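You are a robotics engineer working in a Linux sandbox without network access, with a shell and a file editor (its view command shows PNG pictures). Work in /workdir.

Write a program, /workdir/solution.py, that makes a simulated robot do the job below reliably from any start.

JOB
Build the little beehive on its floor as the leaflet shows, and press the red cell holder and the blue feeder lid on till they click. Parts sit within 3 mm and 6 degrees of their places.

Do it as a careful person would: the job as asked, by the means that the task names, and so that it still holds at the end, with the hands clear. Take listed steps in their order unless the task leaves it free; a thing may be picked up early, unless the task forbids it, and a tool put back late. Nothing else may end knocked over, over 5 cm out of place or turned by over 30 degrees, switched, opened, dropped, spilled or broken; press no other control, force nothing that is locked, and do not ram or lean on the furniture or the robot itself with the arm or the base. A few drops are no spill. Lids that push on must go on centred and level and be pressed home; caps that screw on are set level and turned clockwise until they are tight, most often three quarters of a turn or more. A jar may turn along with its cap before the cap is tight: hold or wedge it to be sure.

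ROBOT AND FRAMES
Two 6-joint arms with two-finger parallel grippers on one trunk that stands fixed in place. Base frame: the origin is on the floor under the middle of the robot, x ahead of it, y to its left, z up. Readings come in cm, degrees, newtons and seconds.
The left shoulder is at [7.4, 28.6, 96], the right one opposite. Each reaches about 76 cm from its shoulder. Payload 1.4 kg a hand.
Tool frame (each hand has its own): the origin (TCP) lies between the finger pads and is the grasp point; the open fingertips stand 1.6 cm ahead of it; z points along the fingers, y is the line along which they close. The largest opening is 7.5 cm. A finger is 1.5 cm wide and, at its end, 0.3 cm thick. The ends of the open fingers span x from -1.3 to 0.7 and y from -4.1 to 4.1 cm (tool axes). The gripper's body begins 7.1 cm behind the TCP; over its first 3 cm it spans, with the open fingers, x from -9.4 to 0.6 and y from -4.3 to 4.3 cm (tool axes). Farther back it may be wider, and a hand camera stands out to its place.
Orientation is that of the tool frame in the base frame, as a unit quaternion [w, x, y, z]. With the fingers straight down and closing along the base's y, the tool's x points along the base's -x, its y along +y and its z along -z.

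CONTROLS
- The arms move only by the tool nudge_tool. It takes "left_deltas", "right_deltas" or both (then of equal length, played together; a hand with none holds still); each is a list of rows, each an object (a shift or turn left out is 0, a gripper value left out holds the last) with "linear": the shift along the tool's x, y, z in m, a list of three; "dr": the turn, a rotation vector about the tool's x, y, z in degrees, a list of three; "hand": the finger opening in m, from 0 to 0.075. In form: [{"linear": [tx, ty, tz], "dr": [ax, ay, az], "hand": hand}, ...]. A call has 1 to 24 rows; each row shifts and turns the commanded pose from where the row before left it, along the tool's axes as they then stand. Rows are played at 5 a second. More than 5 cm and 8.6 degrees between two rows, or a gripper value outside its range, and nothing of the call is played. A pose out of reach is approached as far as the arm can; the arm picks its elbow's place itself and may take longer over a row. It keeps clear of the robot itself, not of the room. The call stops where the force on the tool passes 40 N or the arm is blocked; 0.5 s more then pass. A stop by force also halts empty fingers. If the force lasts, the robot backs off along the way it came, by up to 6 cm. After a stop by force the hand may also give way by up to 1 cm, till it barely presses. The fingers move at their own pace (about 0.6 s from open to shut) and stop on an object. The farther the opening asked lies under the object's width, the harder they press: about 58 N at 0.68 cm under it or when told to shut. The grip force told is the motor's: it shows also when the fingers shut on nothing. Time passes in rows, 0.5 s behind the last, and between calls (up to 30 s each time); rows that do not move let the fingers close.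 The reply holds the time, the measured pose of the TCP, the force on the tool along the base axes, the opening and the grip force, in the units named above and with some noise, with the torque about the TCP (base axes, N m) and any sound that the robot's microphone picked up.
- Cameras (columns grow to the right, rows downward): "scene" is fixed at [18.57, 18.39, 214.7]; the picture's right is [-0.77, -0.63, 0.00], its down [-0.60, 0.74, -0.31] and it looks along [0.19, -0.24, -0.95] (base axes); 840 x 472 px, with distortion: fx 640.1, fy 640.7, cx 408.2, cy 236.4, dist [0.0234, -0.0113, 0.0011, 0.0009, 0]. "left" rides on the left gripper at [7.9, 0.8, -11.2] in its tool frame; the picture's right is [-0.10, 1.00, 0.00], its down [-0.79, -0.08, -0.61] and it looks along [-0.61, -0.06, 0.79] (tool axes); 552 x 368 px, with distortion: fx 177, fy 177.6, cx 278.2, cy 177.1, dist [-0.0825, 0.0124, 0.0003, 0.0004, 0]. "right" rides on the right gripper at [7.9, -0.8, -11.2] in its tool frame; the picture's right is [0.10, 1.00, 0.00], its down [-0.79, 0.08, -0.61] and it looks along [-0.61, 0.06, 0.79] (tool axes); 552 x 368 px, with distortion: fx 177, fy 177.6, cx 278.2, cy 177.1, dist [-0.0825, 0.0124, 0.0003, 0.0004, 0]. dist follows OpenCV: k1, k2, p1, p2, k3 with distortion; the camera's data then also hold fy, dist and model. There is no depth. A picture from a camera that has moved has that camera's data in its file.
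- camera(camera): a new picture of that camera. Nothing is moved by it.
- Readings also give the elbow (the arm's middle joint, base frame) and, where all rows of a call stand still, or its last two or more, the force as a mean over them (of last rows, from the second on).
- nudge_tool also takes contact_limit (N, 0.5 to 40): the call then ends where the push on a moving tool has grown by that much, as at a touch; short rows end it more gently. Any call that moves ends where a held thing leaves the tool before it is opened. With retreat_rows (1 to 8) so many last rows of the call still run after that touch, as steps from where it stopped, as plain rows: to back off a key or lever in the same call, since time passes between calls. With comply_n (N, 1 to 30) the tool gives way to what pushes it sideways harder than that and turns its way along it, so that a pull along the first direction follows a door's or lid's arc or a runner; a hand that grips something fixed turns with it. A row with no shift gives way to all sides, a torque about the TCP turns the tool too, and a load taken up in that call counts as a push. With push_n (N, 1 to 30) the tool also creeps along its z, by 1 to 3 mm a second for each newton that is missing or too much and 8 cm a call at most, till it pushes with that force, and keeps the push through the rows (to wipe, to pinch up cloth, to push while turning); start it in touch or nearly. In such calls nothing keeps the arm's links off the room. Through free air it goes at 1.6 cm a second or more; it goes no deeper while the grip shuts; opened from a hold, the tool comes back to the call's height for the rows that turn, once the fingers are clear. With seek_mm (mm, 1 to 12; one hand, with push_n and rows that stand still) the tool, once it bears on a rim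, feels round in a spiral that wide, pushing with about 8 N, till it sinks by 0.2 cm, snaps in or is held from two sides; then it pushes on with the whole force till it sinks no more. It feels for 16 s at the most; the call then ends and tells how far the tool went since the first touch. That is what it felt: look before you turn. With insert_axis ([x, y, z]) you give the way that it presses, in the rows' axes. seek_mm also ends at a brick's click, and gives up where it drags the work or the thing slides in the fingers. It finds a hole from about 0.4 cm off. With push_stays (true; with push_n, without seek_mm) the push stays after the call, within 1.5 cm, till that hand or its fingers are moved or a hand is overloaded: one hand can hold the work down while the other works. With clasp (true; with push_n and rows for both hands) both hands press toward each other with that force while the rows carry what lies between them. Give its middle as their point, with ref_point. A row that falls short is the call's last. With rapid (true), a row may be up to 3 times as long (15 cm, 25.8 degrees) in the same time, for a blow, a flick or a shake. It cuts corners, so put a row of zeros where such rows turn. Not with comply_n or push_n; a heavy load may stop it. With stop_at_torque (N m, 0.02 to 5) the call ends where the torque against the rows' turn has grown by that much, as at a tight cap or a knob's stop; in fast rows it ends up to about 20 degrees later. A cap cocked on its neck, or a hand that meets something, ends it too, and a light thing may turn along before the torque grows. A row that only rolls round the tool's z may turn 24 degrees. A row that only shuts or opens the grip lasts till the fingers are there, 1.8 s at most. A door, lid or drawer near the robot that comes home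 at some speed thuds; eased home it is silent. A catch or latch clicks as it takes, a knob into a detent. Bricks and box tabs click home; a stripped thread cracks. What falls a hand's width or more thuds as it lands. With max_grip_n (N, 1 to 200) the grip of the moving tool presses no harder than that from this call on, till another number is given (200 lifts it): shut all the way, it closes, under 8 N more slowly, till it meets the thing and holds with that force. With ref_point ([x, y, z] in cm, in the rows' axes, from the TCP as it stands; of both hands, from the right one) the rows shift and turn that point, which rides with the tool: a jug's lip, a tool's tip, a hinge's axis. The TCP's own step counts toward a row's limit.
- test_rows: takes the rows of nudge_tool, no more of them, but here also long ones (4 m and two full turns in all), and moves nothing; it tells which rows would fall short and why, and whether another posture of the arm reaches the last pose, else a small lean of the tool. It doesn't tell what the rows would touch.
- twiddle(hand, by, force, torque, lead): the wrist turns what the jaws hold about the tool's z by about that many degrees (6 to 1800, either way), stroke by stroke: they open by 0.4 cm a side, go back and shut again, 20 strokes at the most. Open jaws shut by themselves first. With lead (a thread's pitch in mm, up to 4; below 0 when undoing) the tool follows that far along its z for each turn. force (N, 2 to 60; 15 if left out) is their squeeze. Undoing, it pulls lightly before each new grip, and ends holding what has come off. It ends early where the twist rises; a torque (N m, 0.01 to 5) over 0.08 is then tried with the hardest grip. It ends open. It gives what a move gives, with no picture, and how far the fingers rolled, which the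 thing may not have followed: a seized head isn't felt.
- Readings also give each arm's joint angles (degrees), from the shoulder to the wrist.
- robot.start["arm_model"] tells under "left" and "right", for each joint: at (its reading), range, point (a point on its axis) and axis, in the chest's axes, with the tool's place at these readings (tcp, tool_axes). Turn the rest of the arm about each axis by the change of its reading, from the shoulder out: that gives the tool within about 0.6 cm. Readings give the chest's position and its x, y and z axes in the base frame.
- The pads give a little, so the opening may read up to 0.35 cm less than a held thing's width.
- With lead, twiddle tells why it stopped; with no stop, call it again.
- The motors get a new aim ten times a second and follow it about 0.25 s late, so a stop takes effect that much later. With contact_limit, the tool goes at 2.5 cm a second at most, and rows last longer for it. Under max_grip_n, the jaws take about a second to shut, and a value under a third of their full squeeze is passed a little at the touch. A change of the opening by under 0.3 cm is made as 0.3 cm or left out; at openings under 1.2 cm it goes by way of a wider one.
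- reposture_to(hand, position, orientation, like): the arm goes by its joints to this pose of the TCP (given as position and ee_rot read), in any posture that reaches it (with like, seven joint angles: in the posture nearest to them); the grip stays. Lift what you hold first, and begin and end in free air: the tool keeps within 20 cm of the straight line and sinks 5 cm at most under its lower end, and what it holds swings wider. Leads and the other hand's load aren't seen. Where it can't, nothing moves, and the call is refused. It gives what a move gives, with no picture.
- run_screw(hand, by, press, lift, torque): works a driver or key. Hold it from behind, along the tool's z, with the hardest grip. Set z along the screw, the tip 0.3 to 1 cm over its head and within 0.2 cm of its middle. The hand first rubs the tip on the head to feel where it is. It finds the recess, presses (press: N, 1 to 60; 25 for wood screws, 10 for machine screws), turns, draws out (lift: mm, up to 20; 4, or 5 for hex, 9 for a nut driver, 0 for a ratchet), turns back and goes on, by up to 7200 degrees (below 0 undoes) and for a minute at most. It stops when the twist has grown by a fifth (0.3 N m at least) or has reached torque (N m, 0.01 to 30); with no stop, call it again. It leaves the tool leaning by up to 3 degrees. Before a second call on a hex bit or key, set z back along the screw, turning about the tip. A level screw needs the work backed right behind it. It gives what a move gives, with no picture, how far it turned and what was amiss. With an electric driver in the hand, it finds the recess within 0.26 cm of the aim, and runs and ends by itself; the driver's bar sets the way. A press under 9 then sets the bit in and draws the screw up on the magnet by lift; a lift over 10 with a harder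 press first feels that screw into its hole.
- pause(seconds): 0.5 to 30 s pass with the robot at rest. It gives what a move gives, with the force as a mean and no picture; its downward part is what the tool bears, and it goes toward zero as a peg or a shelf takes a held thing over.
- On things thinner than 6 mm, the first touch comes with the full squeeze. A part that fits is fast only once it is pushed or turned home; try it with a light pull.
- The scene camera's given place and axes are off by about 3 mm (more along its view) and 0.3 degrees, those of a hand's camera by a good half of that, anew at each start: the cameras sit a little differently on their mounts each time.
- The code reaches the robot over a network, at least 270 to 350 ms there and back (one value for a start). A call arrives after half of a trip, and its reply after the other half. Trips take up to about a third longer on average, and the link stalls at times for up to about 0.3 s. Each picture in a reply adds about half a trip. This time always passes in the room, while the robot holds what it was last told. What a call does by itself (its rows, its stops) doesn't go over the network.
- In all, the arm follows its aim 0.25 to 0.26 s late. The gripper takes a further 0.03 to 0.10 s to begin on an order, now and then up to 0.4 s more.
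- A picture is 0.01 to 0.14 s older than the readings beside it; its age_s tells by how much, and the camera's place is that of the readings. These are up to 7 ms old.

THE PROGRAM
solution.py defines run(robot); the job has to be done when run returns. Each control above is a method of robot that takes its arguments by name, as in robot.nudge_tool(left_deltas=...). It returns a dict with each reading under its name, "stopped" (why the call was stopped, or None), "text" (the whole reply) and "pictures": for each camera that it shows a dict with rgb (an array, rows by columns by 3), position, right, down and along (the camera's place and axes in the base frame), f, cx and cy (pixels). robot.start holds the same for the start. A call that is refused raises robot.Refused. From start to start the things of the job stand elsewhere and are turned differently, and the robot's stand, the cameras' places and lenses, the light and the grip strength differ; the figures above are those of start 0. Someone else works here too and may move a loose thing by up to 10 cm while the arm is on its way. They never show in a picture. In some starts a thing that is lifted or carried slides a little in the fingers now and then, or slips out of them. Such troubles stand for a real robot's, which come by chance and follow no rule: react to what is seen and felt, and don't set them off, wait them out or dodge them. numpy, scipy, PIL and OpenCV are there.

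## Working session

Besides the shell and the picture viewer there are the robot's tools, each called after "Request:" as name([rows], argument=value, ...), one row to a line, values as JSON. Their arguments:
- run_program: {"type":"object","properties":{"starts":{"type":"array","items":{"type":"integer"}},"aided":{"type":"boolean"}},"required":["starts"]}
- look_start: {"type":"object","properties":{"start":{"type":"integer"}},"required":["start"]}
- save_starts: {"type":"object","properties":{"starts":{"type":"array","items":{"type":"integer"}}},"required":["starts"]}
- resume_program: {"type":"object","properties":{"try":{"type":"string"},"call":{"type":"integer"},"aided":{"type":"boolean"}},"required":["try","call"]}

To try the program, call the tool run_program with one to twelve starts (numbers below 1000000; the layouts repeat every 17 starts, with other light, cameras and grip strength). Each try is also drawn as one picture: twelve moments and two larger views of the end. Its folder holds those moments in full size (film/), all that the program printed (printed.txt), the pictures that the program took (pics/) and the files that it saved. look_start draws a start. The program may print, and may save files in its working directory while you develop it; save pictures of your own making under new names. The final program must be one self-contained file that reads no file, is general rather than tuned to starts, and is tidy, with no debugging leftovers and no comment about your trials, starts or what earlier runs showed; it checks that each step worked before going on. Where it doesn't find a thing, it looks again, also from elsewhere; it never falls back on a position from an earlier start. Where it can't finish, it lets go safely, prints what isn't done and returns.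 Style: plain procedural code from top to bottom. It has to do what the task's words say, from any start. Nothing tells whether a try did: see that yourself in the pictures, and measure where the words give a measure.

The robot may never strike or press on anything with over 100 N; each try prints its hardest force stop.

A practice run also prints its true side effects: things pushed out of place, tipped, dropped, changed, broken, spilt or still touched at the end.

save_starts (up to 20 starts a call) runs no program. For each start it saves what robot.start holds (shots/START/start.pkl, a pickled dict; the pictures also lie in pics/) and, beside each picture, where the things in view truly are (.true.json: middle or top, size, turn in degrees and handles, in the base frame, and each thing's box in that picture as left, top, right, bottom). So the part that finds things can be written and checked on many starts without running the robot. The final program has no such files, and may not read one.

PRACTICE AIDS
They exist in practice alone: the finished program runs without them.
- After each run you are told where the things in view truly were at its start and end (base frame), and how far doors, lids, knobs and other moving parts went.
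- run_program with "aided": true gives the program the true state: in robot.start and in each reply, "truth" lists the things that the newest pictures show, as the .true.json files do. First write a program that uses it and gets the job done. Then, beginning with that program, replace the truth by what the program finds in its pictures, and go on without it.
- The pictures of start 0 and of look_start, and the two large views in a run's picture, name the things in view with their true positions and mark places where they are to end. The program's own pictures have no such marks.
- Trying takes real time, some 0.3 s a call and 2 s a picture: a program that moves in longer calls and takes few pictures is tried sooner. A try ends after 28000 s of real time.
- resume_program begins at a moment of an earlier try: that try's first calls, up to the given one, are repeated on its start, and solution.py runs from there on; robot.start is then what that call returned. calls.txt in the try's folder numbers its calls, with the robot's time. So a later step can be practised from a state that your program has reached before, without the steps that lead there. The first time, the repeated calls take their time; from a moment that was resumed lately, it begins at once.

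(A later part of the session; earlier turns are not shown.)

Request:
run_program(starts=[3,15,1,2,7,12,16,4], aided=true)

```text
start 3: the program ran to its end; ended at 371 s after 214 calls; force stops 0; side effects: none; picture: runs/015_start3/film.png
truly, at the start (base frame, cm): hive floor middle [49.0, -6.6, 75.9], turned -100.0 degrees; floor grille middle [27.0, 2.4, 74.8], turned 169.0 degrees; entrance block middle [37.0, 2.1, 74.8], turned -94.0 degrees; brood box middle [50.5, -31.7, 78.9], turned 74.0 degrees; comb frame middle [31.7, -20.5, 79.0], turned -85.0 degrees; comb frame middle [32.0, -23.9, 79.0], turned -85.0 degrees; comb frame middle [32.6, -30.7, 79.0], turned -85.0 degrees; comb frame middle [32.9, -34.0, 79.0], turned -85.0 degrees; dummy board middle [32.3, -27.3, 79.0], turned -85.0 degrees; crown board middle [31.6, 17.7, 75.2], turned -92.0 degrees; feeder dish middle [24.4, -8.9, 75.5], turned -137.0 degrees; feeder cup middle [51.7, 10.5, 74.9], turned -137.0 degrees; hive roof middle [50.4, 25.4, 77.9], turned -1.0 degrees; queen cell holder middle [32.1, -9.6, 75.0], turned 164.0 degrees; feeder lid middle [32.4, 35.4, 74.9], turned 58.0 degrees; frame stand middle [32.3, -27.3, 78.1], turned -85.0 degrees
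truly, at the end (base frame, cm): hive floor middle [49.0, -6.6, 75.9], turned -100.0 degrees; floor grille middle [27.0, 2.4, 74.8], turned 169.0 degrees; entrance block middle [37.0, 2.1, 74.8], turned -94.0 degrees; brood box middle [50.5, -31.7, 78.9], turned 74.0 degrees; comb frame middle [31.7, -20.5, 79.0], turned -85.0 degrees; comb frame middle [32.0, -23.9, 79.0], turned -85.0 degrees; comb frame middle [32.6, -30.7, 79.0], turned -85.0 degrees; comb frame middle [32.9, -34.0, 79.0], turned -85.0 degrees; dummy board middle [32.3, -27.3, 79.0], turned -85.0 degrees; crown board middle [31.6, 17.2, 75.2], turned -92.0 degrees; feeder dish middle [24.4, -8.9, 75.5], turned -137.0 degrees; feeder cup middle [51.7, 10.5, 74.9], turned -137.0 degrees; hive roof middle [50.4, 25.4, 77.9], turned -1.0 degrees; queen cell holder middle [31.0, 13.4, 75.8], turned 171.0 degrees; feeder lid middle [32.4, 35.4, 74.9], turned 58.0 degrees; frame stand middle [32.3, -27.3, 78.1], turned -85.0 degrees
holder NO SNAP ([31.6, 13.1, 75.7], [74.6, 76.9], 6)
Setback: the holder doesn't sit right
holder NO SNAP ([31.0, 13.4, 75.8], [74.8, 76.8], 1)
Setback: the holder doesn't sit right
Setback: the left hand is blocked
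Setback: there is no room for the holder
Setback: there is no room for the holder
Setback: there is no room for the holder
aborted
built 0 cpu 97

start 15: the program ran to its end; ended at 220 s after 116 calls; force stops 0; side effects: hive lid is still touched; picture: runs/015_start15/film.png
truly, at the start (base frame, cm): hive floor middle [62.7, -12.4, 75.9], turned -178.0 degrees; floor grille middle [42.8, -1.9, 74.8], turned -81.0 degrees; entrance block middle [52.5, 1.0, 74.8], turned -2.0 degrees; brood box middle [62.3, -33.4, 78.9], turned -87.0 degrees; comb frame middle [44.1, -26.6, 79.0], turned -88.0 degrees; comb frame middle [44.2, -30.0, 79.0], turned -88.0 degrees; comb frame middle [44.4, -36.8, 79.0], turned -88.0 degrees; comb frame middle [44.5, -40.2, 79.0], turned -88.0 degrees; dummy board middle [44.3, -33.4, 79.0], turned -88.0 degrees; crown board middle [46.2, 16.8, 75.2], turned -86.0 degrees; feeder dish middle [42.2, -19.6, 75.5], turned -102.0 degrees; feeder cup middle [49.5, -18.6, 74.9], turned -81.0 degrees; hive roof middle [66.7, 15.2, 77.9], turned -102.0 degrees; queen cell holder middle [49.8, -10.5, 75.0], turned -115.0 degrees; feeder lid middle [44.5, 32.0, 74.9], turned 134.0 degrees; frame stand middle [44.3, -33.4, 78.1], turned -88.0 degrees
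truly, at the end (base frame, cm): hive floor middle [62.7, -12.4, 75.9], turned -178.0 degrees; floor grille middle [42.8, -1.9, 74.8], turned -81.0 degrees; entrance block middle [52.5, 1.0, 74.8], turned -2.0 degrees; brood box middle [62.3, -33.4, 78.9], turned -87.0 degrees; comb frame middle [44.1, -26.6, 79.0], turned -88.0 degrees; comb frame middle [44.2, -30.0, 79.0], turned -88.0 degrees; comb frame middle [44.4, -36.8, 79.0], turned -88.0 degrees; comb frame middle [44.5, -40.2, 79.0], turned -88.0 degrees; dummy board middle [44.3, -33.4, 79.0], turned -88.0 degrees; crown board middle [46.2, 16.8, 75.2], turned -86.0 degrees; feeder dish middle [43.2, -21.1, 84.6], turned -98.0 degrees; feeder cup middle [49.5, -18.6, 74.9], turned -81.0 degrees; hive roof middle [66.7, 15.2, 77.9], turned -102.0 degrees; queen cell holder middle [46.5, 12.0, 75.1], turned -72.0 degrees; feeder lid middle [43.2, -21.1, 86.6], turned 118.0 degrees; frame stand middle [44.3, -33.4, 78.1], turned -88.0 degrees
holder snap ([46.5, 12.0, 75.1], [74.1, 76.2], 1)
Setback: the dish isn't where it was expected
Setback: the left arm can't get there
Setback: the left arm can't get there
Setback: the left arm can't get there
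Setback: the left arm can't get there
aborted
built 1 cpu 32

start 1: the program ran to its end; ended at 622 s after 388 calls; force stops 0; side effects: none; picture: runs/015_start1/film.png
truly, at the start (base frame, cm): hive floor middle [62.2, -10.4, 75.9], turned 12.0 degrees; floor grille middle [37.6, -0.6, 74.8], turned -87.0 degrees; entrance block middle [31.5, 8.1, 74.8], turned 83.0 degrees; brood box middle [62.2, -31.7, 78.9], turned -79.0 degrees; comb frame middle [40.1, -19.6, 79.0], turned -88.0 degrees; comb frame middle [40.2, -23.0, 79.0], turned -88.0 degrees; comb frame middle [40.4, -29.8, 79.0], turned -88.0 degrees; comb frame middle [40.5, -33.2, 79.0], turned -88.0 degrees; dummy board middle [40.3, -26.4, 79.0], turned -88.0 degrees; crown board middle [41.0, 17.0, 75.2], turned -90.0 degrees; feeder dish middle [35.4, -10.8, 75.5], turned -98.0 degrees; feeder cup middle [50.0, -26.2, 74.9], turned 16.0 degrees; hive roof middle [60.0, 19.7, 77.9], turned -72.0 degrees; queen cell holder middle [46.2, 2.9, 75.0], turned -39.0 degrees; feeder lid middle [42.7, 31.5, 74.9], turned 154.0 degrees; frame stand middle [40.3, -26.4, 78.1], turned -88.0 degrees
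truly, at the end (base frame, cm): hive floor middle [62.2, -10.4, 75.9], turned 12.0 degrees; floor grille middle [37.6, -0.6, 74.8], turned -87.0 degrees; entrance block middle [31.5, 8.1, 74.8], turned 83.0 degrees; brood box middle [62.2, -31.7, 78.9], turned -79.0 degrees; comb frame middle [40.1, -19.6, 79.0], turned -88.0 degrees; comb frame middle [40.2, -23.0, 79.0], turned -88.0 degrees; comb frame middle [40.4, -29.8, 79.0], turned -88.0 degrees; comb frame middle [40.5, -33.2, 79.0], turned -88.0 degrees; dummy board middle [40.3, -26.4, 79.0], turned -88.0 degrees; crown board middle [40.5, 16.0, 75.2], turned -91.0 degrees; feeder dish middle [35.3, -10.8, 75.5], turned -98.0 degrees; feeder cup middle [50.0, -26.2, 74.9], turned 16.0 degrees; hive roof middle [60.0, 19.7, 77.9], turned -72.0 degrees; queen cell holder middle [40.4, 11.2, 75.2], turned -6.0 degrees; feeder lid middle [35.3, -10.8, 77.5], turned 12.0 degrees; frame stand middle [40.3, -26.4, 78.1], turned -88.0 degrees
holder NO SNAP ([40.8, 12.2, 75.7], [74.6, 76.9], 5)
Setback: the holder doesn't sit right
holder NO SNAP ([40.6, 12.1, 75.8], [74.7, 76.9], 3)
Setback: the holder doesn't sit right
Setback: the holder slipped out of the fingers
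holder NO SNAP ([40.6, 12.1, 75.7], [74.6, 76.9], 8)
Setback: the holder doesn't sit right
holder snap ([40.4, 11.2, 75.2], [74.1, 76.3], 3)
lid snap ([35.4, -10.8, 77.5], [76.5, 78.5], 1)
built 2 cpu 67

start 2: the program ran to its end; ended at 230 s after 129 calls; force stops 0; side effects: none; picture: runs/015_start2/film.png
truly, at the start (base frame, cm): hive floor middle [59.9, -7.8, 75.9], turned 87.0 degrees; floor grille middle [32.3, 0.8, 74.8], turned -18.0 degrees; entrance block middle [41.7, -5.6, 74.8], turned -93.0 degrees; brood box middle [58.4, -31.6, 78.9], turned -167.0 degrees; comb frame middle [39.4, -21.8, 79.0], turned -90.0 degrees; comb frame middle [39.4, -25.2, 79.0], turned -90.0 degrees; comb frame middle [39.4, -32.0, 79.0], turned -90.0 degrees; comb frame middle [39.4, -35.4, 79.0], turned -90.0 degrees; dummy board middle [39.4, -28.6, 79.0], turned -90.0 degrees; crown board middle [36.5, 19.5, 75.2], turned -85.0 degrees; feeder dish middle [30.6, -13.1, 75.5], turned -96.0 degrees; feeder cup middle [46.4, -8.3, 74.9], turned -90.0 degrees; hive roof middle [60.4, 27.7, 77.9], turned 107.0 degrees; queen cell holder middle [47.7, -0.4, 75.0], turned -24.0 degrees; feeder lid middle [34.0, 36.8, 74.9], turned 70.0 degrees; frame stand middle [39.4, -28.6, 78.1], turned -90.0 degrees
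truly, at the end (base frame, cm): hive floor middle [59.9, -7.8, 75.9], turned 87.0 degrees; floor grille middle [32.3, 0.8, 74.8], turned -18.0 degrees; entrance block middle [41.7, -5.6, 74.8], turned -93.0 degrees; brood box middle [58.4, -31.6, 78.9], turned -167.0 degrees; comb frame middle [39.4, -21.8, 79.0], turned -90.0 degrees; comb frame middle [39.4, -25.2, 79.0], turned -90.0 degrees; comb frame middle [39.4, -32.0, 79.0], turned -90.0 degrees; comb frame middle [39.4, -35.4, 79.0], turned -90.0 degrees; dummy board middle [39.4, -28.6, 79.0], turned -90.0 degrees; crown board middle [36.5, 19.5, 75.2], turned -85.0 degrees; feeder dish middle [30.6, -13.1, 75.5], turned -96.0 degrees; feeder cup middle [46.4, -8.3, 74.9], turned -90.0 degrees; hive roof middle [60.4, 27.7, 77.9], turned 107.0 degrees; queen cell holder middle [36.9, 14.7, 75.1], turned -90.0 degrees; feeder lid middle [30.6, -13.1, 77.5], turned -92.0 degrees; frame stand middle [39.4, -28.6, 78.1], turned -90.0 degrees
holder snap ([36.9, 14.7, 75.1], [74.1, 76.1], 0)
lid snap ([30.6, -13.1, 77.5], [76.6, 78.4], 0)
built 2 cpu 31

start 7: the program ran to its end; ended at 207 s after 125 calls; force stops 0; side effects: none; picture: runs/015_start7/film.png
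truly, at the start (base frame, cm): hive floor middle [53.3, -12.8, 75.9], turned -171.0 degrees; floor grille middle [32.1, -7.6, 74.8], turned -83.0 degrees; entrance block middle [40.2, -6.6, 74.8], turned -90.0 degrees; brood box middle [62.3, -36.1, 78.9], turned 94.0 degrees; comb frame middle [45.1, -28.0, 79.0], turned -83.0 degrees; comb frame middle [45.6, -31.4, 79.0], turned -83.0 degrees; comb frame middle [46.4, -38.1, 79.0], turned -83.0 degrees; comb frame middle [46.8, -41.5, 79.0], turned -83.0 degrees; dummy board middle [46.0, -34.8, 79.0], turned -83.0 degrees; crown board middle [33.8, 11.4, 75.2], turned -87.0 degrees; feeder dish middle [28.1, -23.8, 75.5], turned -126.0 degrees; feeder cup middle [35.5, -20.0, 74.9], turned 94.0 degrees; hive roof middle [56.5, 11.3, 77.9], turned 93.0 degrees; queen cell holder middle [39.2, -13.7, 75.0], turned -99.0 degrees; feeder lid middle [35.2, 32.1, 74.9], turned -124.0 degrees; frame stand middle [46.0, -34.8, 78.1], turned -83.0 degrees
truly, at the end (base frame, cm): hive floor middle [53.3, -12.8, 75.9], turned -171.0 degrees; floor grille middle [32.1, -7.6, 74.8], turned -83.0 degrees; entrance block middle [40.2, -6.6, 74.8], turned -90.0 degrees; brood box middle [62.3, -36.1, 78.9], turned 94.0 degrees; comb frame middle [45.1, -28.0, 79.0], turned -83.0 degrees; comb frame middle [45.6, -31.4, 79.0], turned -83.0 degrees; comb frame middle [46.4, -38.1, 79.0], turned -83.0 degrees; comb frame middle [46.8, -41.5, 79.0], turned -83.0 degrees; dummy board middle [46.0, -34.8, 79.0], turned -83.0 degrees; crown board middle [33.8, 11.5, 75.2], turned -86.0 degrees; feeder dish middle [28.1, -23.9, 75.5], turned -125.0 degrees; feeder cup middle [35.5, -20.0, 74.9], turned 94.0 degrees; hive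 roof middle [56.5, 11.3, 77.9], turned 93.0 degrees; queen cell holder middle [34.1, 6.7, 75.2], turned -171.0 degrees; feeder lid middle [28.1, -23.9, 77.5], turned -139.0 degrees; bowl hood middle [34.0, 51.5, 77.4], turned -90.0 degrees
holder snap ([34.1, 6.7, 75.2], [74.1, 76.4], 5)
lid snap ([28.1, -23.9, 77.5], [76.6, 78.4], 0)
built 2 cpu 29

start 12: the program ran to its end; ended at 243 s after 132 calls; force stops 0; side effects: none; picture: runs/015_start12/film.png
truly, at the start (base frame, cm): hive floor middle [57.5, -7.5, 75.9], turned -90.0 degrees; floor grille middle [35.3, 0.2, 74.8], turned -88.0 degrees; entrance block middle [44.4, 2.6, 74.8], turned -21.0 degrees; brood box middle [61.2, -31.4, 78.9], turned -89.0 degrees; comb frame middle [42.0, -22.4, 79.0], turned -80.0 degrees; comb frame middle [42.6, -25.7, 79.0], turned -80.0 degrees; comb frame middle [43.9, -32.4, 79.0], turned -80.0 degrees; comb frame middle [44.5, -35.8, 79.0], turned -80.0 degrees; dummy board middle [43.3, -29.1, 79.0], turned -80.0 degrees; crown board middle [40.7, 16.1, 75.2], turned -89.0 degrees; feeder dish middle [37.2, -10.4, 75.5], turned -65.0 degrees; feeder cup middle [44.0, -2.4, 74.9], turned -74.0 degrees; hive roof middle [60.8, 13.5, 77.9], turned -12.0 degrees; queen cell holder middle [44.8, -9.6, 75.0], turned -110.0 degrees; feeder lid middle [43.4, 38.1, 74.9], turned 74.0 degrees; float middle [39.0, 47.0, 75.1], turned -90.0 degrees
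truly, at the end (base frame, cm): hive floor middle [57.5, -7.5, 75.9], turned -90.0 degrees; floor grille middle [35.3, 0.2, 74.8], turned -88.0 degrees; entrance block middle [44.4, 2.6, 74.8], turned -21.0 degrees; brood box middle [61.2, -31.4, 78.9], turned -89.0 degrees; comb frame middle [42.0, -22.4, 79.0], turned -80.0 degrees; comb frame middle [42.6, -25.7, 79.0], turned -80.0 degrees; comb frame middle [43.9, -32.4, 79.0], turned -80.0 degrees; comb frame middle [44.5, -35.8, 79.0], turned -80.0 degrees; dummy board middle [43.3, -29.1, 79.0], turned -80.0 degrees; crown board middle [40.6, 16.0, 75.2], turned -90.0 degrees; feeder dish middle [37.0, -10.4, 75.5], turned -65.0 degrees; feeder cup middle [44.0, -2.4, 74.9], turned -74.0 degrees; hive roof middle [60.8, 13.5, 77.9], turned -12.0 degrees; queen cell holder middle [40.6, 11.2, 75.2], turned -133.0 degrees; feeder lid middle [37.0, -10.4, 77.5], turned -91.0 degrees; frame stand middle [43.3, -29.1, 78.1], turned -80.0 degrees
holder snap ([40.6, 11.2, 75.2], [74.1, 76.2], 3)
lid snap ([37.1, -10.4, 77.5], [76.6, 78.4], 0)
built 2 cpu 35

start 16: the program ran to its end; ended at 232 s after 127 calls; force stops 0; side effects: none; picture: runs/015_start16/film.png
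truly, at the start (base frame, cm): hive floor middle [62.4, -8.9, 75.9], turned 11.0 degrees; floor grille middle [36.8, 0.9, 74.8], turned -89.0 degrees; entrance block middle [45.9, -4.5, 74.8], turned -116.0 degrees; brood box middle [64.8, -30.6, 78.9], turned -83.0 degrees; comb frame middle [42.0, -23.5, 79.0], turned -84.0 degrees; comb frame middle [42.4, -26.8, 79.0], turned -84.0 degrees; comb frame middle [43.1, -33.6, 79.0], turned -84.0 degrees; comb frame middle [43.5, -37.0, 79.0], turned -84.0 degrees; dummy board middle [42.8, -30.2, 79.0], turned -84.0 degrees; crown board middle [40.5, 17.8, 75.2], turned 83.0 degrees; feeder dish middle [38.0, -14.0, 75.5], turned -69.0 degrees; feeder cup middle [32.1, -32.8, 74.9], turned 71.0 degrees; hive roof middle [60.4, 10.8, 77.9], turned 180.0 degrees; queen cell holder middle [47.9, -16.4, 75.0], turned -180.0 degrees; feeder lid middle [44.8, 35.5, 74.9], turned -97.0 degrees; frame stand middle [42.8, -30.2, 78.1], turned -84.0 degrees
truly, at the end (base frame, cm): hive floor middle [62.4, -8.9, 75.9], turned 11.0 degrees; floor grille middle [36.8, 0.9, 74.8], turned -89.0 degrees; entrance block middle [45.9, -4.5, 74.8], turned -116.0 degrees; brood box middle [64.8, -30.6, 78.9], turned -83.0 degrees; comb frame middle [42.0, -23.5, 79.0], turned -84.0 degrees; comb frame middle [42.4, -26.8, 79.0], turned -84.0 degrees; comb frame middle [43.1, -33.6, 79.0], turned -84.0 degrees; comb frame middle [43.5, -37.0, 79.0], turned -84.0 degrees; dummy board middle [42.8, -30.2, 79.0], turned -84.0 degrees; crown board middle [40.4, 17.9, 75.2], turned 83.0 degrees; feeder dish middle [38.0, -13.9, 75.5], turned -70.0 degrees; feeder cup middle [32.1, -32.8, 74.9], turned 71.0 degrees; hive roof middle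 [60.4, 10.8, 77.9], turned 180.0 degrees; queen cell holder middle [41.0, 22.6, 75.2], turned -61.0 degrees; feeder lid middle [38.0, -13.9, 77.5], turned -135.0 degrees; frame stand middle [42.8, -30.2, 78.1], turned -84.0 degrees
holder snap ([41.0, 22.6, 75.2], [74.1, 76.4], 4)
lid snap ([38.0, -13.9, 77.5], [76.6, 78.4], 0)
built 2 cpu 31

start 4: the program ran to its end; ended at 256 s after 134 calls; force stops 0; side effects: hive crown is still touched; hive cell is still touched; picture: runs/015_start4/film.png
truly, at the start (base frame, cm): hive floor middle [59.6, -13.2, 75.9], turned -85.0 degrees; floor grille middle [32.5, -5.5, 74.8], turned -90.0 degrees; entrance block middle [29.3, -20.3, 74.8], turned -127.0 degrees; brood box middle [56.1, -34.6, 78.9], turned 32.0 degrees; comb frame middle [36.7, -28.5, 79.0], turned -93.0 degrees; comb frame middle [36.5, -31.9, 79.0], turned -93.0 degrees; comb frame middle [36.1, -38.7, 79.0], turned -93.0 degrees; comb frame middle [35.9, -42.1, 79.0], turned -93.0 degrees; dummy board middle [36.3, -35.3, 79.0], turned -93.0 degrees; crown board middle [35.5, 11.5, 75.2], turned -80.0 degrees; feeder dish middle [40.0, -17.5, 75.5], turned -107.0 degrees; feeder cup middle [46.6, 4.2, 74.9], turned 171.0 degrees; hive roof middle [57.8, 16.3, 77.9], turned -174.0 degrees; queen cell holder middle [42.4, -5.5, 75.0], turned 86.0 degrees; feeder lid middle [37.9, 31.6, 74.9], turned -70.0 degrees; bowl hood middle [34.0, 51.5, 77.4], turned -90.0 degrees
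truly, at the end (base frame, cm): hive floor middle [59.6, -13.2, 75.9], turned -85.0 degrees; floor grille middle [32.5, -5.5, 74.8], turned -90.0 degrees; entrance block middle [29.3, -20.3, 74.8], turned -127.0 degrees; brood box middle [56.1, -34.6, 78.9], turned 32.0 degrees; comb frame middle [36.7, -28.5, 79.0], turned -93.0 degrees; comb frame middle [36.5, -31.9, 79.0], turned -93.0 degrees; comb frame middle [36.1, -38.7, 79.0], turned -93.0 degrees; comb frame middle [35.9, -42.1, 79.0], turned -93.0 degrees; dummy board middle [36.3, -35.3, 79.0], turned -93.0 degrees; crown board middle [26.7, 41.0, 79.5], turned -130.0 degrees; feeder dish middle [40.0, -17.5, 75.5], turned -107.0 degrees; feeder cup middle [46.6, 4.2, 74.9], turned 171.0 degrees; hive roof middle [57.8, 16.3, 77.9], turned -174.0 degrees; queen cell holder middle [23.6, 37.3, 80.5], turned -20.0 degrees; feeder lid middle [37.9, 31.6, 74.9], turned -70.0 degrees; float middle [34.0, 42.0, 75.1], turned -90.0 degrees
Setback: the holder isn't where it was expected
holder NO SNAP ([36.3, 6.7, 75.3], [74.1, 76.6], 9)
Setback: the holder doesn't sit right
Setback: the crown isn't where it was expected
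ale)})
    ~~~~^^^^^^^^^^^^^^^^^^^^^^^^^^^^^^^^^^^^^^^^^^^^^^^^^^^^^^^^^^^^^^^^^^^^^^^^^^^^^^^^^^^^^^^^^^^^^^^^^^
  File "solution.py", line 1540, in look
    fit = fit_views(views, spreads, boldness)
  File "solution.py", line 1972, in fit_views
    d = step_between(s0[0][n]['pose'], WORLD[n]['pose']); c = colour_seen(views, n)
                                                              ~~~~~~~~~~~^^^^^^^^^^
  File "solution.py", line 1517, in colour_seen
    points, matches = carried(where(name), SOLIDS[name]), []
                                           ~~~~~~^^^^^^
KeyError: 'nowhere'

built 0 cpu 45
```

```bash
cd /workdir; ls; wc -l src/*; cat mk.sh; cat src/a_geometry.py src/b_shapes.py src/c_arm.py src/d_world.py
```

```text
bak
bak_014
dev
mk.sh
pics
runs
shots
solution.py
src
start0
tab.py
v
   79 src/a_geometry.py
  111 src/b_shapes.py
   74 src/c_arm.py
  110 src/d_world.py
  148 src/e_fit.py
  106 src/f_parts.py
  224 src/g_find.py
  375 src/h_plan.py
  234 src/i_move.py
  188 src/j_look.py
  276 src/k_job.py
 1925 total
#!/bin/bash
cd /workdir; if [ "$1" = final ]; then cat src/*.py > solution.py; else cat src/*.py dev/hook.py $1 > solution.py; fi; python -c "import ast;ast.parse(open('solution.py').read())"; wc -l solution.py
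"""Builds the little beehive as its leaflet shows.

Every part has a shape model whose edges are fitted to the cameras' pictures. The fits tell where the parts are, where
the hands truly are and how a part sits in the fingers; the hands are steered by them. Lengths are in cm, angles in
degrees, poses are 4 x 4 matrices, and a part's origin is the middle of its underside.
"""
import itertools

import cv2
import numpy as np
from scipy.ndimage import binary_fill_holes
from scipy.spatial import ConvexHull
from scipy.spatial.transform import Rotation

# ---------------------------------------------------------------------------------------------------------- geometry

UP = np.array([0.0, 0.0, 1.0])


def pose(place=(0, 0, 0), axes=np.eye(3)):
    out = np.eye(4)
    out[:3, :3], out[:3, 3] = axes, place
    return out


def turned(x=0.0, y=0.0, z=0.0):
    """The pose that turns by the rotation vector (x, y, z)."""
    return pose(axes=cv2.Rodrigues(np.radians([float(x), float(y), float(z)]))[0])


def shifted(x=0.0, y=0.0, z=0.0):
    return pose((x, y, z))


def stepped(step):
    """The pose of a step: three shifts and a rotation vector."""
    return shifted(*step[:3]) @ turned(*step[3:])


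def inverse(frame):
    return pose(-frame[:3, :3].T @ frame[:3, 3], frame[:3, :3].T)


def step_between(first, second):
    """The step, in the first pose's axes, that leads to the second."""
    change = inverse(first) @ second
    return np.r_[change[:3, 3], Rotation.from_matrix(change[:3, :3]).as_rotvec(degrees=True)]


def between(first, second, share):
    return first @ stepped(step_between(first, second) * share)


def carried(frame, points):
    return points @ frame[:3, :3].T + frame[:3, 3]


def into(frame, points):
    return (points - frame[:3, 3]) @ frame[:3, :3]


def length(vectors):
    return np.sqrt(np.sum(np.square(vectors), axis=-1))


def unit(vectors):
    return vectors / (length(vectors)[..., None] + 1e-12)


def yaw_of(frame):
    return np.degrees(np.arctan2(frame[1, 0] - frame[0, 1], frame[0, 0] + frame[1, 1]))


def tilt_of(frame):
    return np.degrees(np.arccos(np.clip(frame[2, 2], -1, 1)))


def wrapped(angle, period=360.0):
    return (angle + period / 2) % period - period / 2


# ------------------------------------------------------------------------------------------------------------ shapes
# A box is (x from, x to, y from, y to, z from, z to); a tube is (x, y, inner radius, outer radius, z from, z to).

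def mirrored(box, axes):
    """The box and its mirror images in x, y or both."""
    boxes = [tuple(box)]
    if "x" in axes:
        boxes += [(-b[1], -b[0]) + b[2:] for b in boxes]
    if "y" in axes:
        boxes += [b[:2] + (-b[3], -b[2]) + b[4:] for b in boxes]
    return boxes


def depth_outside(shape, points):
    """How far the points lie outside the shape; below zero inside."""
    depth = np.full(len(points), np.inf)
    for box in shape["boxes"]:
        over = np.maximum(box[0::2] - points, points - box[1::2])
        depth = np.minimum(depth, length(np.maximum(over, 0)) + np.minimum(over.max(axis=1), 0))
    for x, y, inner, outer, low, high in shape["tubes"]:
        radius = np.hypot(points[:, 0] - x, points[:, 1] - y)
        across = np.maximum(radius - outer, inner - radius) if inner else radius - outer
        over = np.c_[across, np.maximum(low - points[:, 2], points[:, 2] - high)]
        depth = np.minimum(depth, length(np.maximum(over, 0)) + np.minimum(over.max(axis=1), 0))
    return depth


def circle(x, y, radius, z, spacing):
    angles = np.linspace(0, 2 * np.pi, max(12, int(2 * np.pi * radius / spacing)), endpoint=False)
    outward = np.c_[np.cos(angles), np.sin(angles), 0 * angles]
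    return np.array([x, y, z]) + radius * outward, np.cross(UP, outward), outward


def make_shape(boxes=(), tubes=(), holes=(), spacing=0.3):
    """A shape with points along its creases. Holes (x, y, radius, z) only add their rims."""
    shape = {"boxes": np.array(boxes, float).reshape(-1, 6), "tubes": np.array(tubes, float).reshape(-1, 6)}
    lines = []
    for box, axis, i, j in itertools.product(shape["boxes"], range(3), (0, 1), (0, 1)):
        first, second = (axis + 1) % 3, (axis + 2) % 3
        low, high = box[2 * axis:2 * axis + 2]
        count = max(1, int((high - low) / spacing))
        points = np.zeros((count, 3))
        points[:, axis] = low + (np.arange(count) + 0.5) * (high - low) / count
        points[:, first], points[:, second] = box[2 * first + i], box[2 * second + j]
        lines.append([points] + [np.tile(np.eye(3)[k], (count, 1)) for k in (axis, first)])
    for x, y, inner, outer, low, high in shape["tubes"]:
        lines += [circle(x, y, radius, z, spacing / 2) for radius in (inner, outer) if radius for z in (low, high)]
    points, along, across = (np.vstack(column) for column in zip(*lines))
    third = np.cross(along, across)
    filled = sum(depth_outside(shape, points + 0.02 * (i * across + j * third)) < 0 for i in (-1, 1) for j in (-1, 1))
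    keep = np.flatnonzero(filled % 2 == 1)
    keep = keep[np.unique(np.round(np.c_[points, along][keep], 2), axis=0, return_index=True)[1]]
    rims = [circle(*hole, spacing / 2) for hole in holes]
    shape["points"] = np.vstack([points[keep]] + [rim[0] for rim in rims])
    shape["along"] = np.vstack([along[keep]] + [rim[1] for rim in rims])
    shape["low"], shape["high"] = shape["points"].min(axis=0), shape["points"].max(axis=0)
    return shape


def outline_of(shape, eye):
    """Points on the shape's edges as seen from eye, with the edges' directions."""
    points, along = [shape["points"]], [shape["along"]]
    for x, y, _, radius, low, high in shape["tubes"]:
        bearing = np.arctan2(eye[1] - y, eye[0] - x)
        spread = np.arccos(radius / max(np.hypot(eye[0] - x, eye[1] - y), radius))
        heights = np.arange(low + 0.1, high - 0.05, 0.15)
        for angle in (bearing - spread, bearing + spread):
            points.append(np.array([x + radius * np.cos(angle), y + radius * np.sin(angle), 0]) + np.outer(heights, UP))
            along.append(np.tile(UP, (len(heights), 1)))
    return np.vstack(points), np.vstack(along)


def slab(eye, rays, low, high):
    """Where the rays enter and leave the space between low and high, as shares of their length."""
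    first, second = (low - eye) / rays, (high - eye) / rays
    return np.minimum(first, second), np.maximum(first, second)


def within_radius(eye, rays, radius):
    """Where the rays enter and leave an upright cylinder round the origin."""
    square, cross = np.sum(rays[:, :2] ** 2, axis=1), rays[:, :2] @ eye[:2]
    root = cross ** 2 - square * (eye[:2] @ eye[:2] - radius ** 2)
    half = np.where(root > 0, np.sqrt(np.abs(root)), -1e9)
    return (-cross - half) / square, (-cross + half) / square


def first_hit(shape, eye, points, grown=0.0):
    """The share of the way from eye to each point at which the shape, grown a little, is met; inf for none."""
    rays = points - eye
    rays = np.where(np.abs(rays) < 1e-9, 1e-9, rays)
    hit = np.full(len(points), np.inf)
    enter, leave = slab(eye, rays, shape["low"] - abs(grown), shape["high"] + abs(grown))
    near = np.flatnonzero(enter.max(axis=1) < leave.min(axis=1))
    rays = rays[near]
    spans = []
    for box in shape["boxes"]:
        enter, leave = slab(eye, rays, box[0::2] - grown, box[1::2] + grown)
        spans.append((enter.max(axis=1), leave.min(axis=1)))
    for x, y, inner, outer, low, high in shape["tubes"]:
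        top, bottom = slab(eye[2], rays[:, 2], low - grown, high + grown)
        enter, leave = within_radius(eye - (x, y, 0), rays, outer + grown)
        enter, leave = np.maximum(enter, top), np.minimum(leave, bottom)
        if inner:
            hollow_from, hollow_to = within_radius(eye - (x, y, 0), rays, inner - grown)
            enter = np.where((hollow_from < enter) & (enter < hollow_to), hollow_to, enter)
        spans.append((enter, leave))
    for enter, leave in spans:
        hit[near] = np.minimum(hit[near], np.where((enter < leave) & (enter > 0), enter, np.inf))
    return hit


# --------------------------------------------------------------------------------------------------------------- arms
# Joint angles are counted here as: swing, shoulder, elbow, wrist pitch, wrist yaw, roll; the same way on both arms.

HANDS = ("left", "right")
ARM_FOOT = {"left": np.array([6.0, 30.0, 96.0]), "right": np.array([6.0, -30.0, 96.0])}
LINKS = np.array([[0, 0, 0], [2, 0, 0], [0, 0, 26.4], [-6, 0, 24.5], [0, 0, 7.4], [0, 0, 0], [4.4, 0, 16.63]])
JOINT_AXES = np.eye(3)[[2, 1, 1, 1, 0, 2]]
JOINT_LOW = np.array([-140.0, -88.0, 14.0, -88.0, -88.0, -118.0])
JOINT_HIGH = np.array([140.0, 118.0, 175.0, 88.0, 88.0, 118.0])


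def joint_frames(hand, joints):
    """The frames of the six joints and, last, of the tool."""
    frames = [pose(ARM_FOOT[hand])]
    for link, axis, angle in zip(LINKS, JOINT_AXES, joints):
        frames.append(frames[-1] @ shifted(*link) @ turned(*axis * angle))
    return frames[1:] + [frames[-1] @ shifted(*LINKS[6])]


def tool_at(hand, joints):
    return joint_frames(hand, joints)[6]


def joints_for(hand, tools):
    """The joint angles for one tool pose or a stack of them; out of reach, the elbow's angle falls under its range."""
    axes = tools[..., :3, :3]
    wrist = tools[..., :3, 3] - axes @ LINKS[6] - ARM_FOOT[hand]
    swing = np.arctan2(wrist[..., 1], wrist[..., 0])
    cos, sin = np.cos(swing)[..., None], np.sin(swing)[..., None]
    outward, sideways = cos * axes[..., 0, :] + sin * axes[..., 1, :], cos * axes[..., 1, :] - sin * axes[..., 0, :]
    pitch = np.arctan2(outward[..., 2], axes[..., 2, 2]) % (2 * np.pi)
    out = length(wrist[..., :2]) - LINKS[1, 0] - LINKS[4, 2] * np.sin(pitch)
    up = wrist[..., 2] - LINKS[4, 2] * np.cos(pitch)
    upper, fore = length(LINKS[2:4])
    cos_bend = (out ** 2 + up ** 2 - upper ** 2 - fore ** 2) / (2 * upper * fore)
    bend = np.arccos(np.clip(cos_bend, -1, 1)) - np.maximum(cos_bend - 1, 0)
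    shoulder = np.arctan2(out, up) - np.arctan2(fore * np.sin(bend), upper + fore * np.cos(bend))
    elbow = bend - np.arctan2(LINKS[3, 0], LINKS[3, 2])
    yaw, roll = np.arcsin(np.clip(-sideways[..., 2], -1, 1)), np.arctan2(sideways[..., 0], sideways[..., 1])
    return np.degrees(np.stack([swing, shoulder, elbow, pitch - shoulder - elbow, yaw, roll], axis=-1))


def jacobian(hand, joints):
    """The tool's shift and turn, in the base's axes, for a degree of each joint."""
    frames = joint_frames(hand, joints)
    axes = np.array([frame[:3, :3] @ axis for frame, axis in zip(frames, JOINT_AXES)])
    levers = frames[6][:3, 3] - np.array([frame[:3, 3] for frame in frames[:6]])
    return np.vstack([np.radians(np.cross(axes, levers)).T, axes.T])


def read_tool(reply, hand):
    return pose(reply[hand + "_position"], Rotation.from_quat(np.roll(reply[hand + "_ee_rot"], -1)).as_matrix())


def read_joints(reply, hand):
    """The joint angles, from their own coarse readings and the finer reading of the tool's position."""
    side = 1 if hand == "right" else -1
    joints = (np.delete(reply[hand + "_joint angles"], 2) - [0, 0, 0, 0, 90, 0]) * [side, 1, 1, 1, side, side]
    chest = pose(reply["chest position"], np.transpose(reply["chest axes"])) @ shifted(z=-ARM_FOOT[hand][2])
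    missing = into(chest, np.array(reply[hand + "_position"])) - tool_at(hand, joints)[:3, 3]
    rates = jacobian(hand, joints)[:3]
    return joints + rates.T @ np.linalg.solve(rates @ rates.T + 0.03 * np.eye(3), missing)


def row_between(first, second):
    step = step_between(first, second)
    return {"linear": (step[:3] / 100).tolist(), "dr": step[3:].tolist()}


def tool_pose(place, heading=0.0, pitch=0.0, roll=0.0):
    """The tool with its fingers down, then pitched toward the heading and rolled about the fingers."""
    return shifted(*place) @ turned(z=heading) @ turned(y=180 - pitch) @ turned(z=roll)


# -------------------------------------------------------------------------------------------------------------- world
# WORLD holds what the program believes: each body's pose, relative to its parent where it has one. A held part is a
# child of its hand, a part that is built in is a child of the part that carries it, and a thing that has yet to be
# found is a child of "nowhere".

WORLD = {"nowhere": {"parent": None, "pose": np.eye(4)}}
ARMS = {hand: {"error": np.zeros(9)} for hand in HANDS}
RANDOM = np.random.default_rng(0)


class Trouble(Exception):
    """A step has not worked."""


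def where(name):
    body = WORLD[name]
    return body["pose"] if body["parent"] is None else where(body["parent"]) @ body["pose"]


def put(name, frame, parent=None):
    WORLD[name] = {"parent": parent, "pose": frame if parent is None else inverse(where(parent)) @ frame}


def forget(name):
    put(name, where(name), "nowhere")


def lineage(name):
    return [] if name is None else [name] + lineage(WORLD[name]["parent"])


def things():
    return [name for name in WORLD if name in SHAPES and "nowhere" not in lineage(name)]


def loose_things():
    return [name for name in things() if WORLD[name]["parent"] is None and name != "floor"]


def true_tool(hand, joints):
    """Where the tool truly is at these readings. An arm's error is six joint angles and a shift."""
    error = ARMS[hand]["error"]
    return shifted(*error[6:]) @ tool_at(hand, joints + error[:6])


def joints_to_read(hand, tool):
    error = ARMS[hand]["error"]
    return joints_for(hand, shifted(*-error[6:]) @ tool) - error[:6]


def corners(x, y, z):
    return np.array(list(itertools.product(x, y, z)), float)


def make_hull(points):
    hull = ConvexHull(points)
    return {"corners": points[hull.vertices], "planes": np.unique(np.round(hull.equations, 4), axis=0),
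            "faces": points[hull.simplices]}


# The hand in the tool's axes; a finger as it stands on the side of +y with the grip shut.
FINGER_NECK = corners((-2.6, 0.65), (0, 0.58), (-1.2,))
FINGER_HULLS = [make_hull(np.vstack([corners((-0.35, 0.65), (0, 0.2), (1.6,)), FINGER_NECK])),
                make_hull(np.vstack([FINGER_NECK, corners((-6.0, 0.65), (0, 2.3), (-5.4,)),
                                     corners((-7.5, 0.65), (0, 2.3), (-7.2,))]))]
PALM_HULLS = [make_hull(corners((-9.4, 0.65), (-4.3, 4.3), (-10.1, -6.4))),
              make_hull(corners((-7.4, -1.4), (-3.0, 3.0), (-19.0, -10.1)))]
CAMERA_HULLS = [make_hull(corners((6.8, 10.2), (-2.2, 2.2), (-13.6, -10.0))),
                make_hull(corners((-1.4, 8.0), (-1.2, 1.2), (-14.5, -12.0)))]
LINK_HULLS = {1: make_hull(corners((-4.5, 4.5), (-5.0, 5.0), (-4.0, 31.0))),
              2: make_hull(corners((-9.5, -2.0), (-4.0, 4.0), (-4.0, 28.0))),
              3: make_hull(corners((-8.5, 3.5), (-3.5, 3.5), (-3.0, 10.5)))}


def robot_hulls(hand, with_camera=True):
    """The arm's convex pieces, each with its pose."""
    tool, half = where(hand), ARMS[hand]["opening"] / 2
    frames = joint_frames(hand, ARMS[hand]["joints"])
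    pieces = [(hull, frames[index]) for index, hull in LINK_HULLS.items()]
    pieces += [(hull, tool) for hull in PALM_HULLS + (CAMERA_HULLS if with_camera else [])]
    return pieces + [(hull, tool @ np.diag([1, side, 1, 1]) @ shifted(y=half))
                     for hull in FINGER_HULLS for side in (-1, 1)]


def hull_hides(hull, eye, points, grown):
    normals, offsets = hull["planes"][:, :3], hull["planes"][:, 3] - grown
    rates = (points - eye) @ normals.T
    shares = -(normals @ eye + offsets) / np.where(np.abs(rates) < 1e-9, 1e-9, rates)
    return np.where(rates < 0, shares, 0).max(axis=1) < np.minimum(np.where(rates >= 0, shares, 1).min(axis=1), 1)


def robot_hides(camera, points):
    eye = where(camera)[:3, 3]
    hidden = np.zeros(len(points), bool)
    for hand in HANDS:
        own = hand in lineage(camera)
        for hull, frame in robot_hulls(hand, with_camera=not own):
            hidden |= hull_hides(hull, into(frame, eye), into(frame, points), 0.15 if own else 0.4)
    return hidden


def things_hide(camera, points, names):
    eye = where(camera)[:3, 3]
    hidden = np.zeros(len(points), bool)
    for name in names:
        frame = where(name)
        hidden |= first_hit(SHAPES[name], into(frame, eye), into(frame, points), -0.02) < 1
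    return hidden
```

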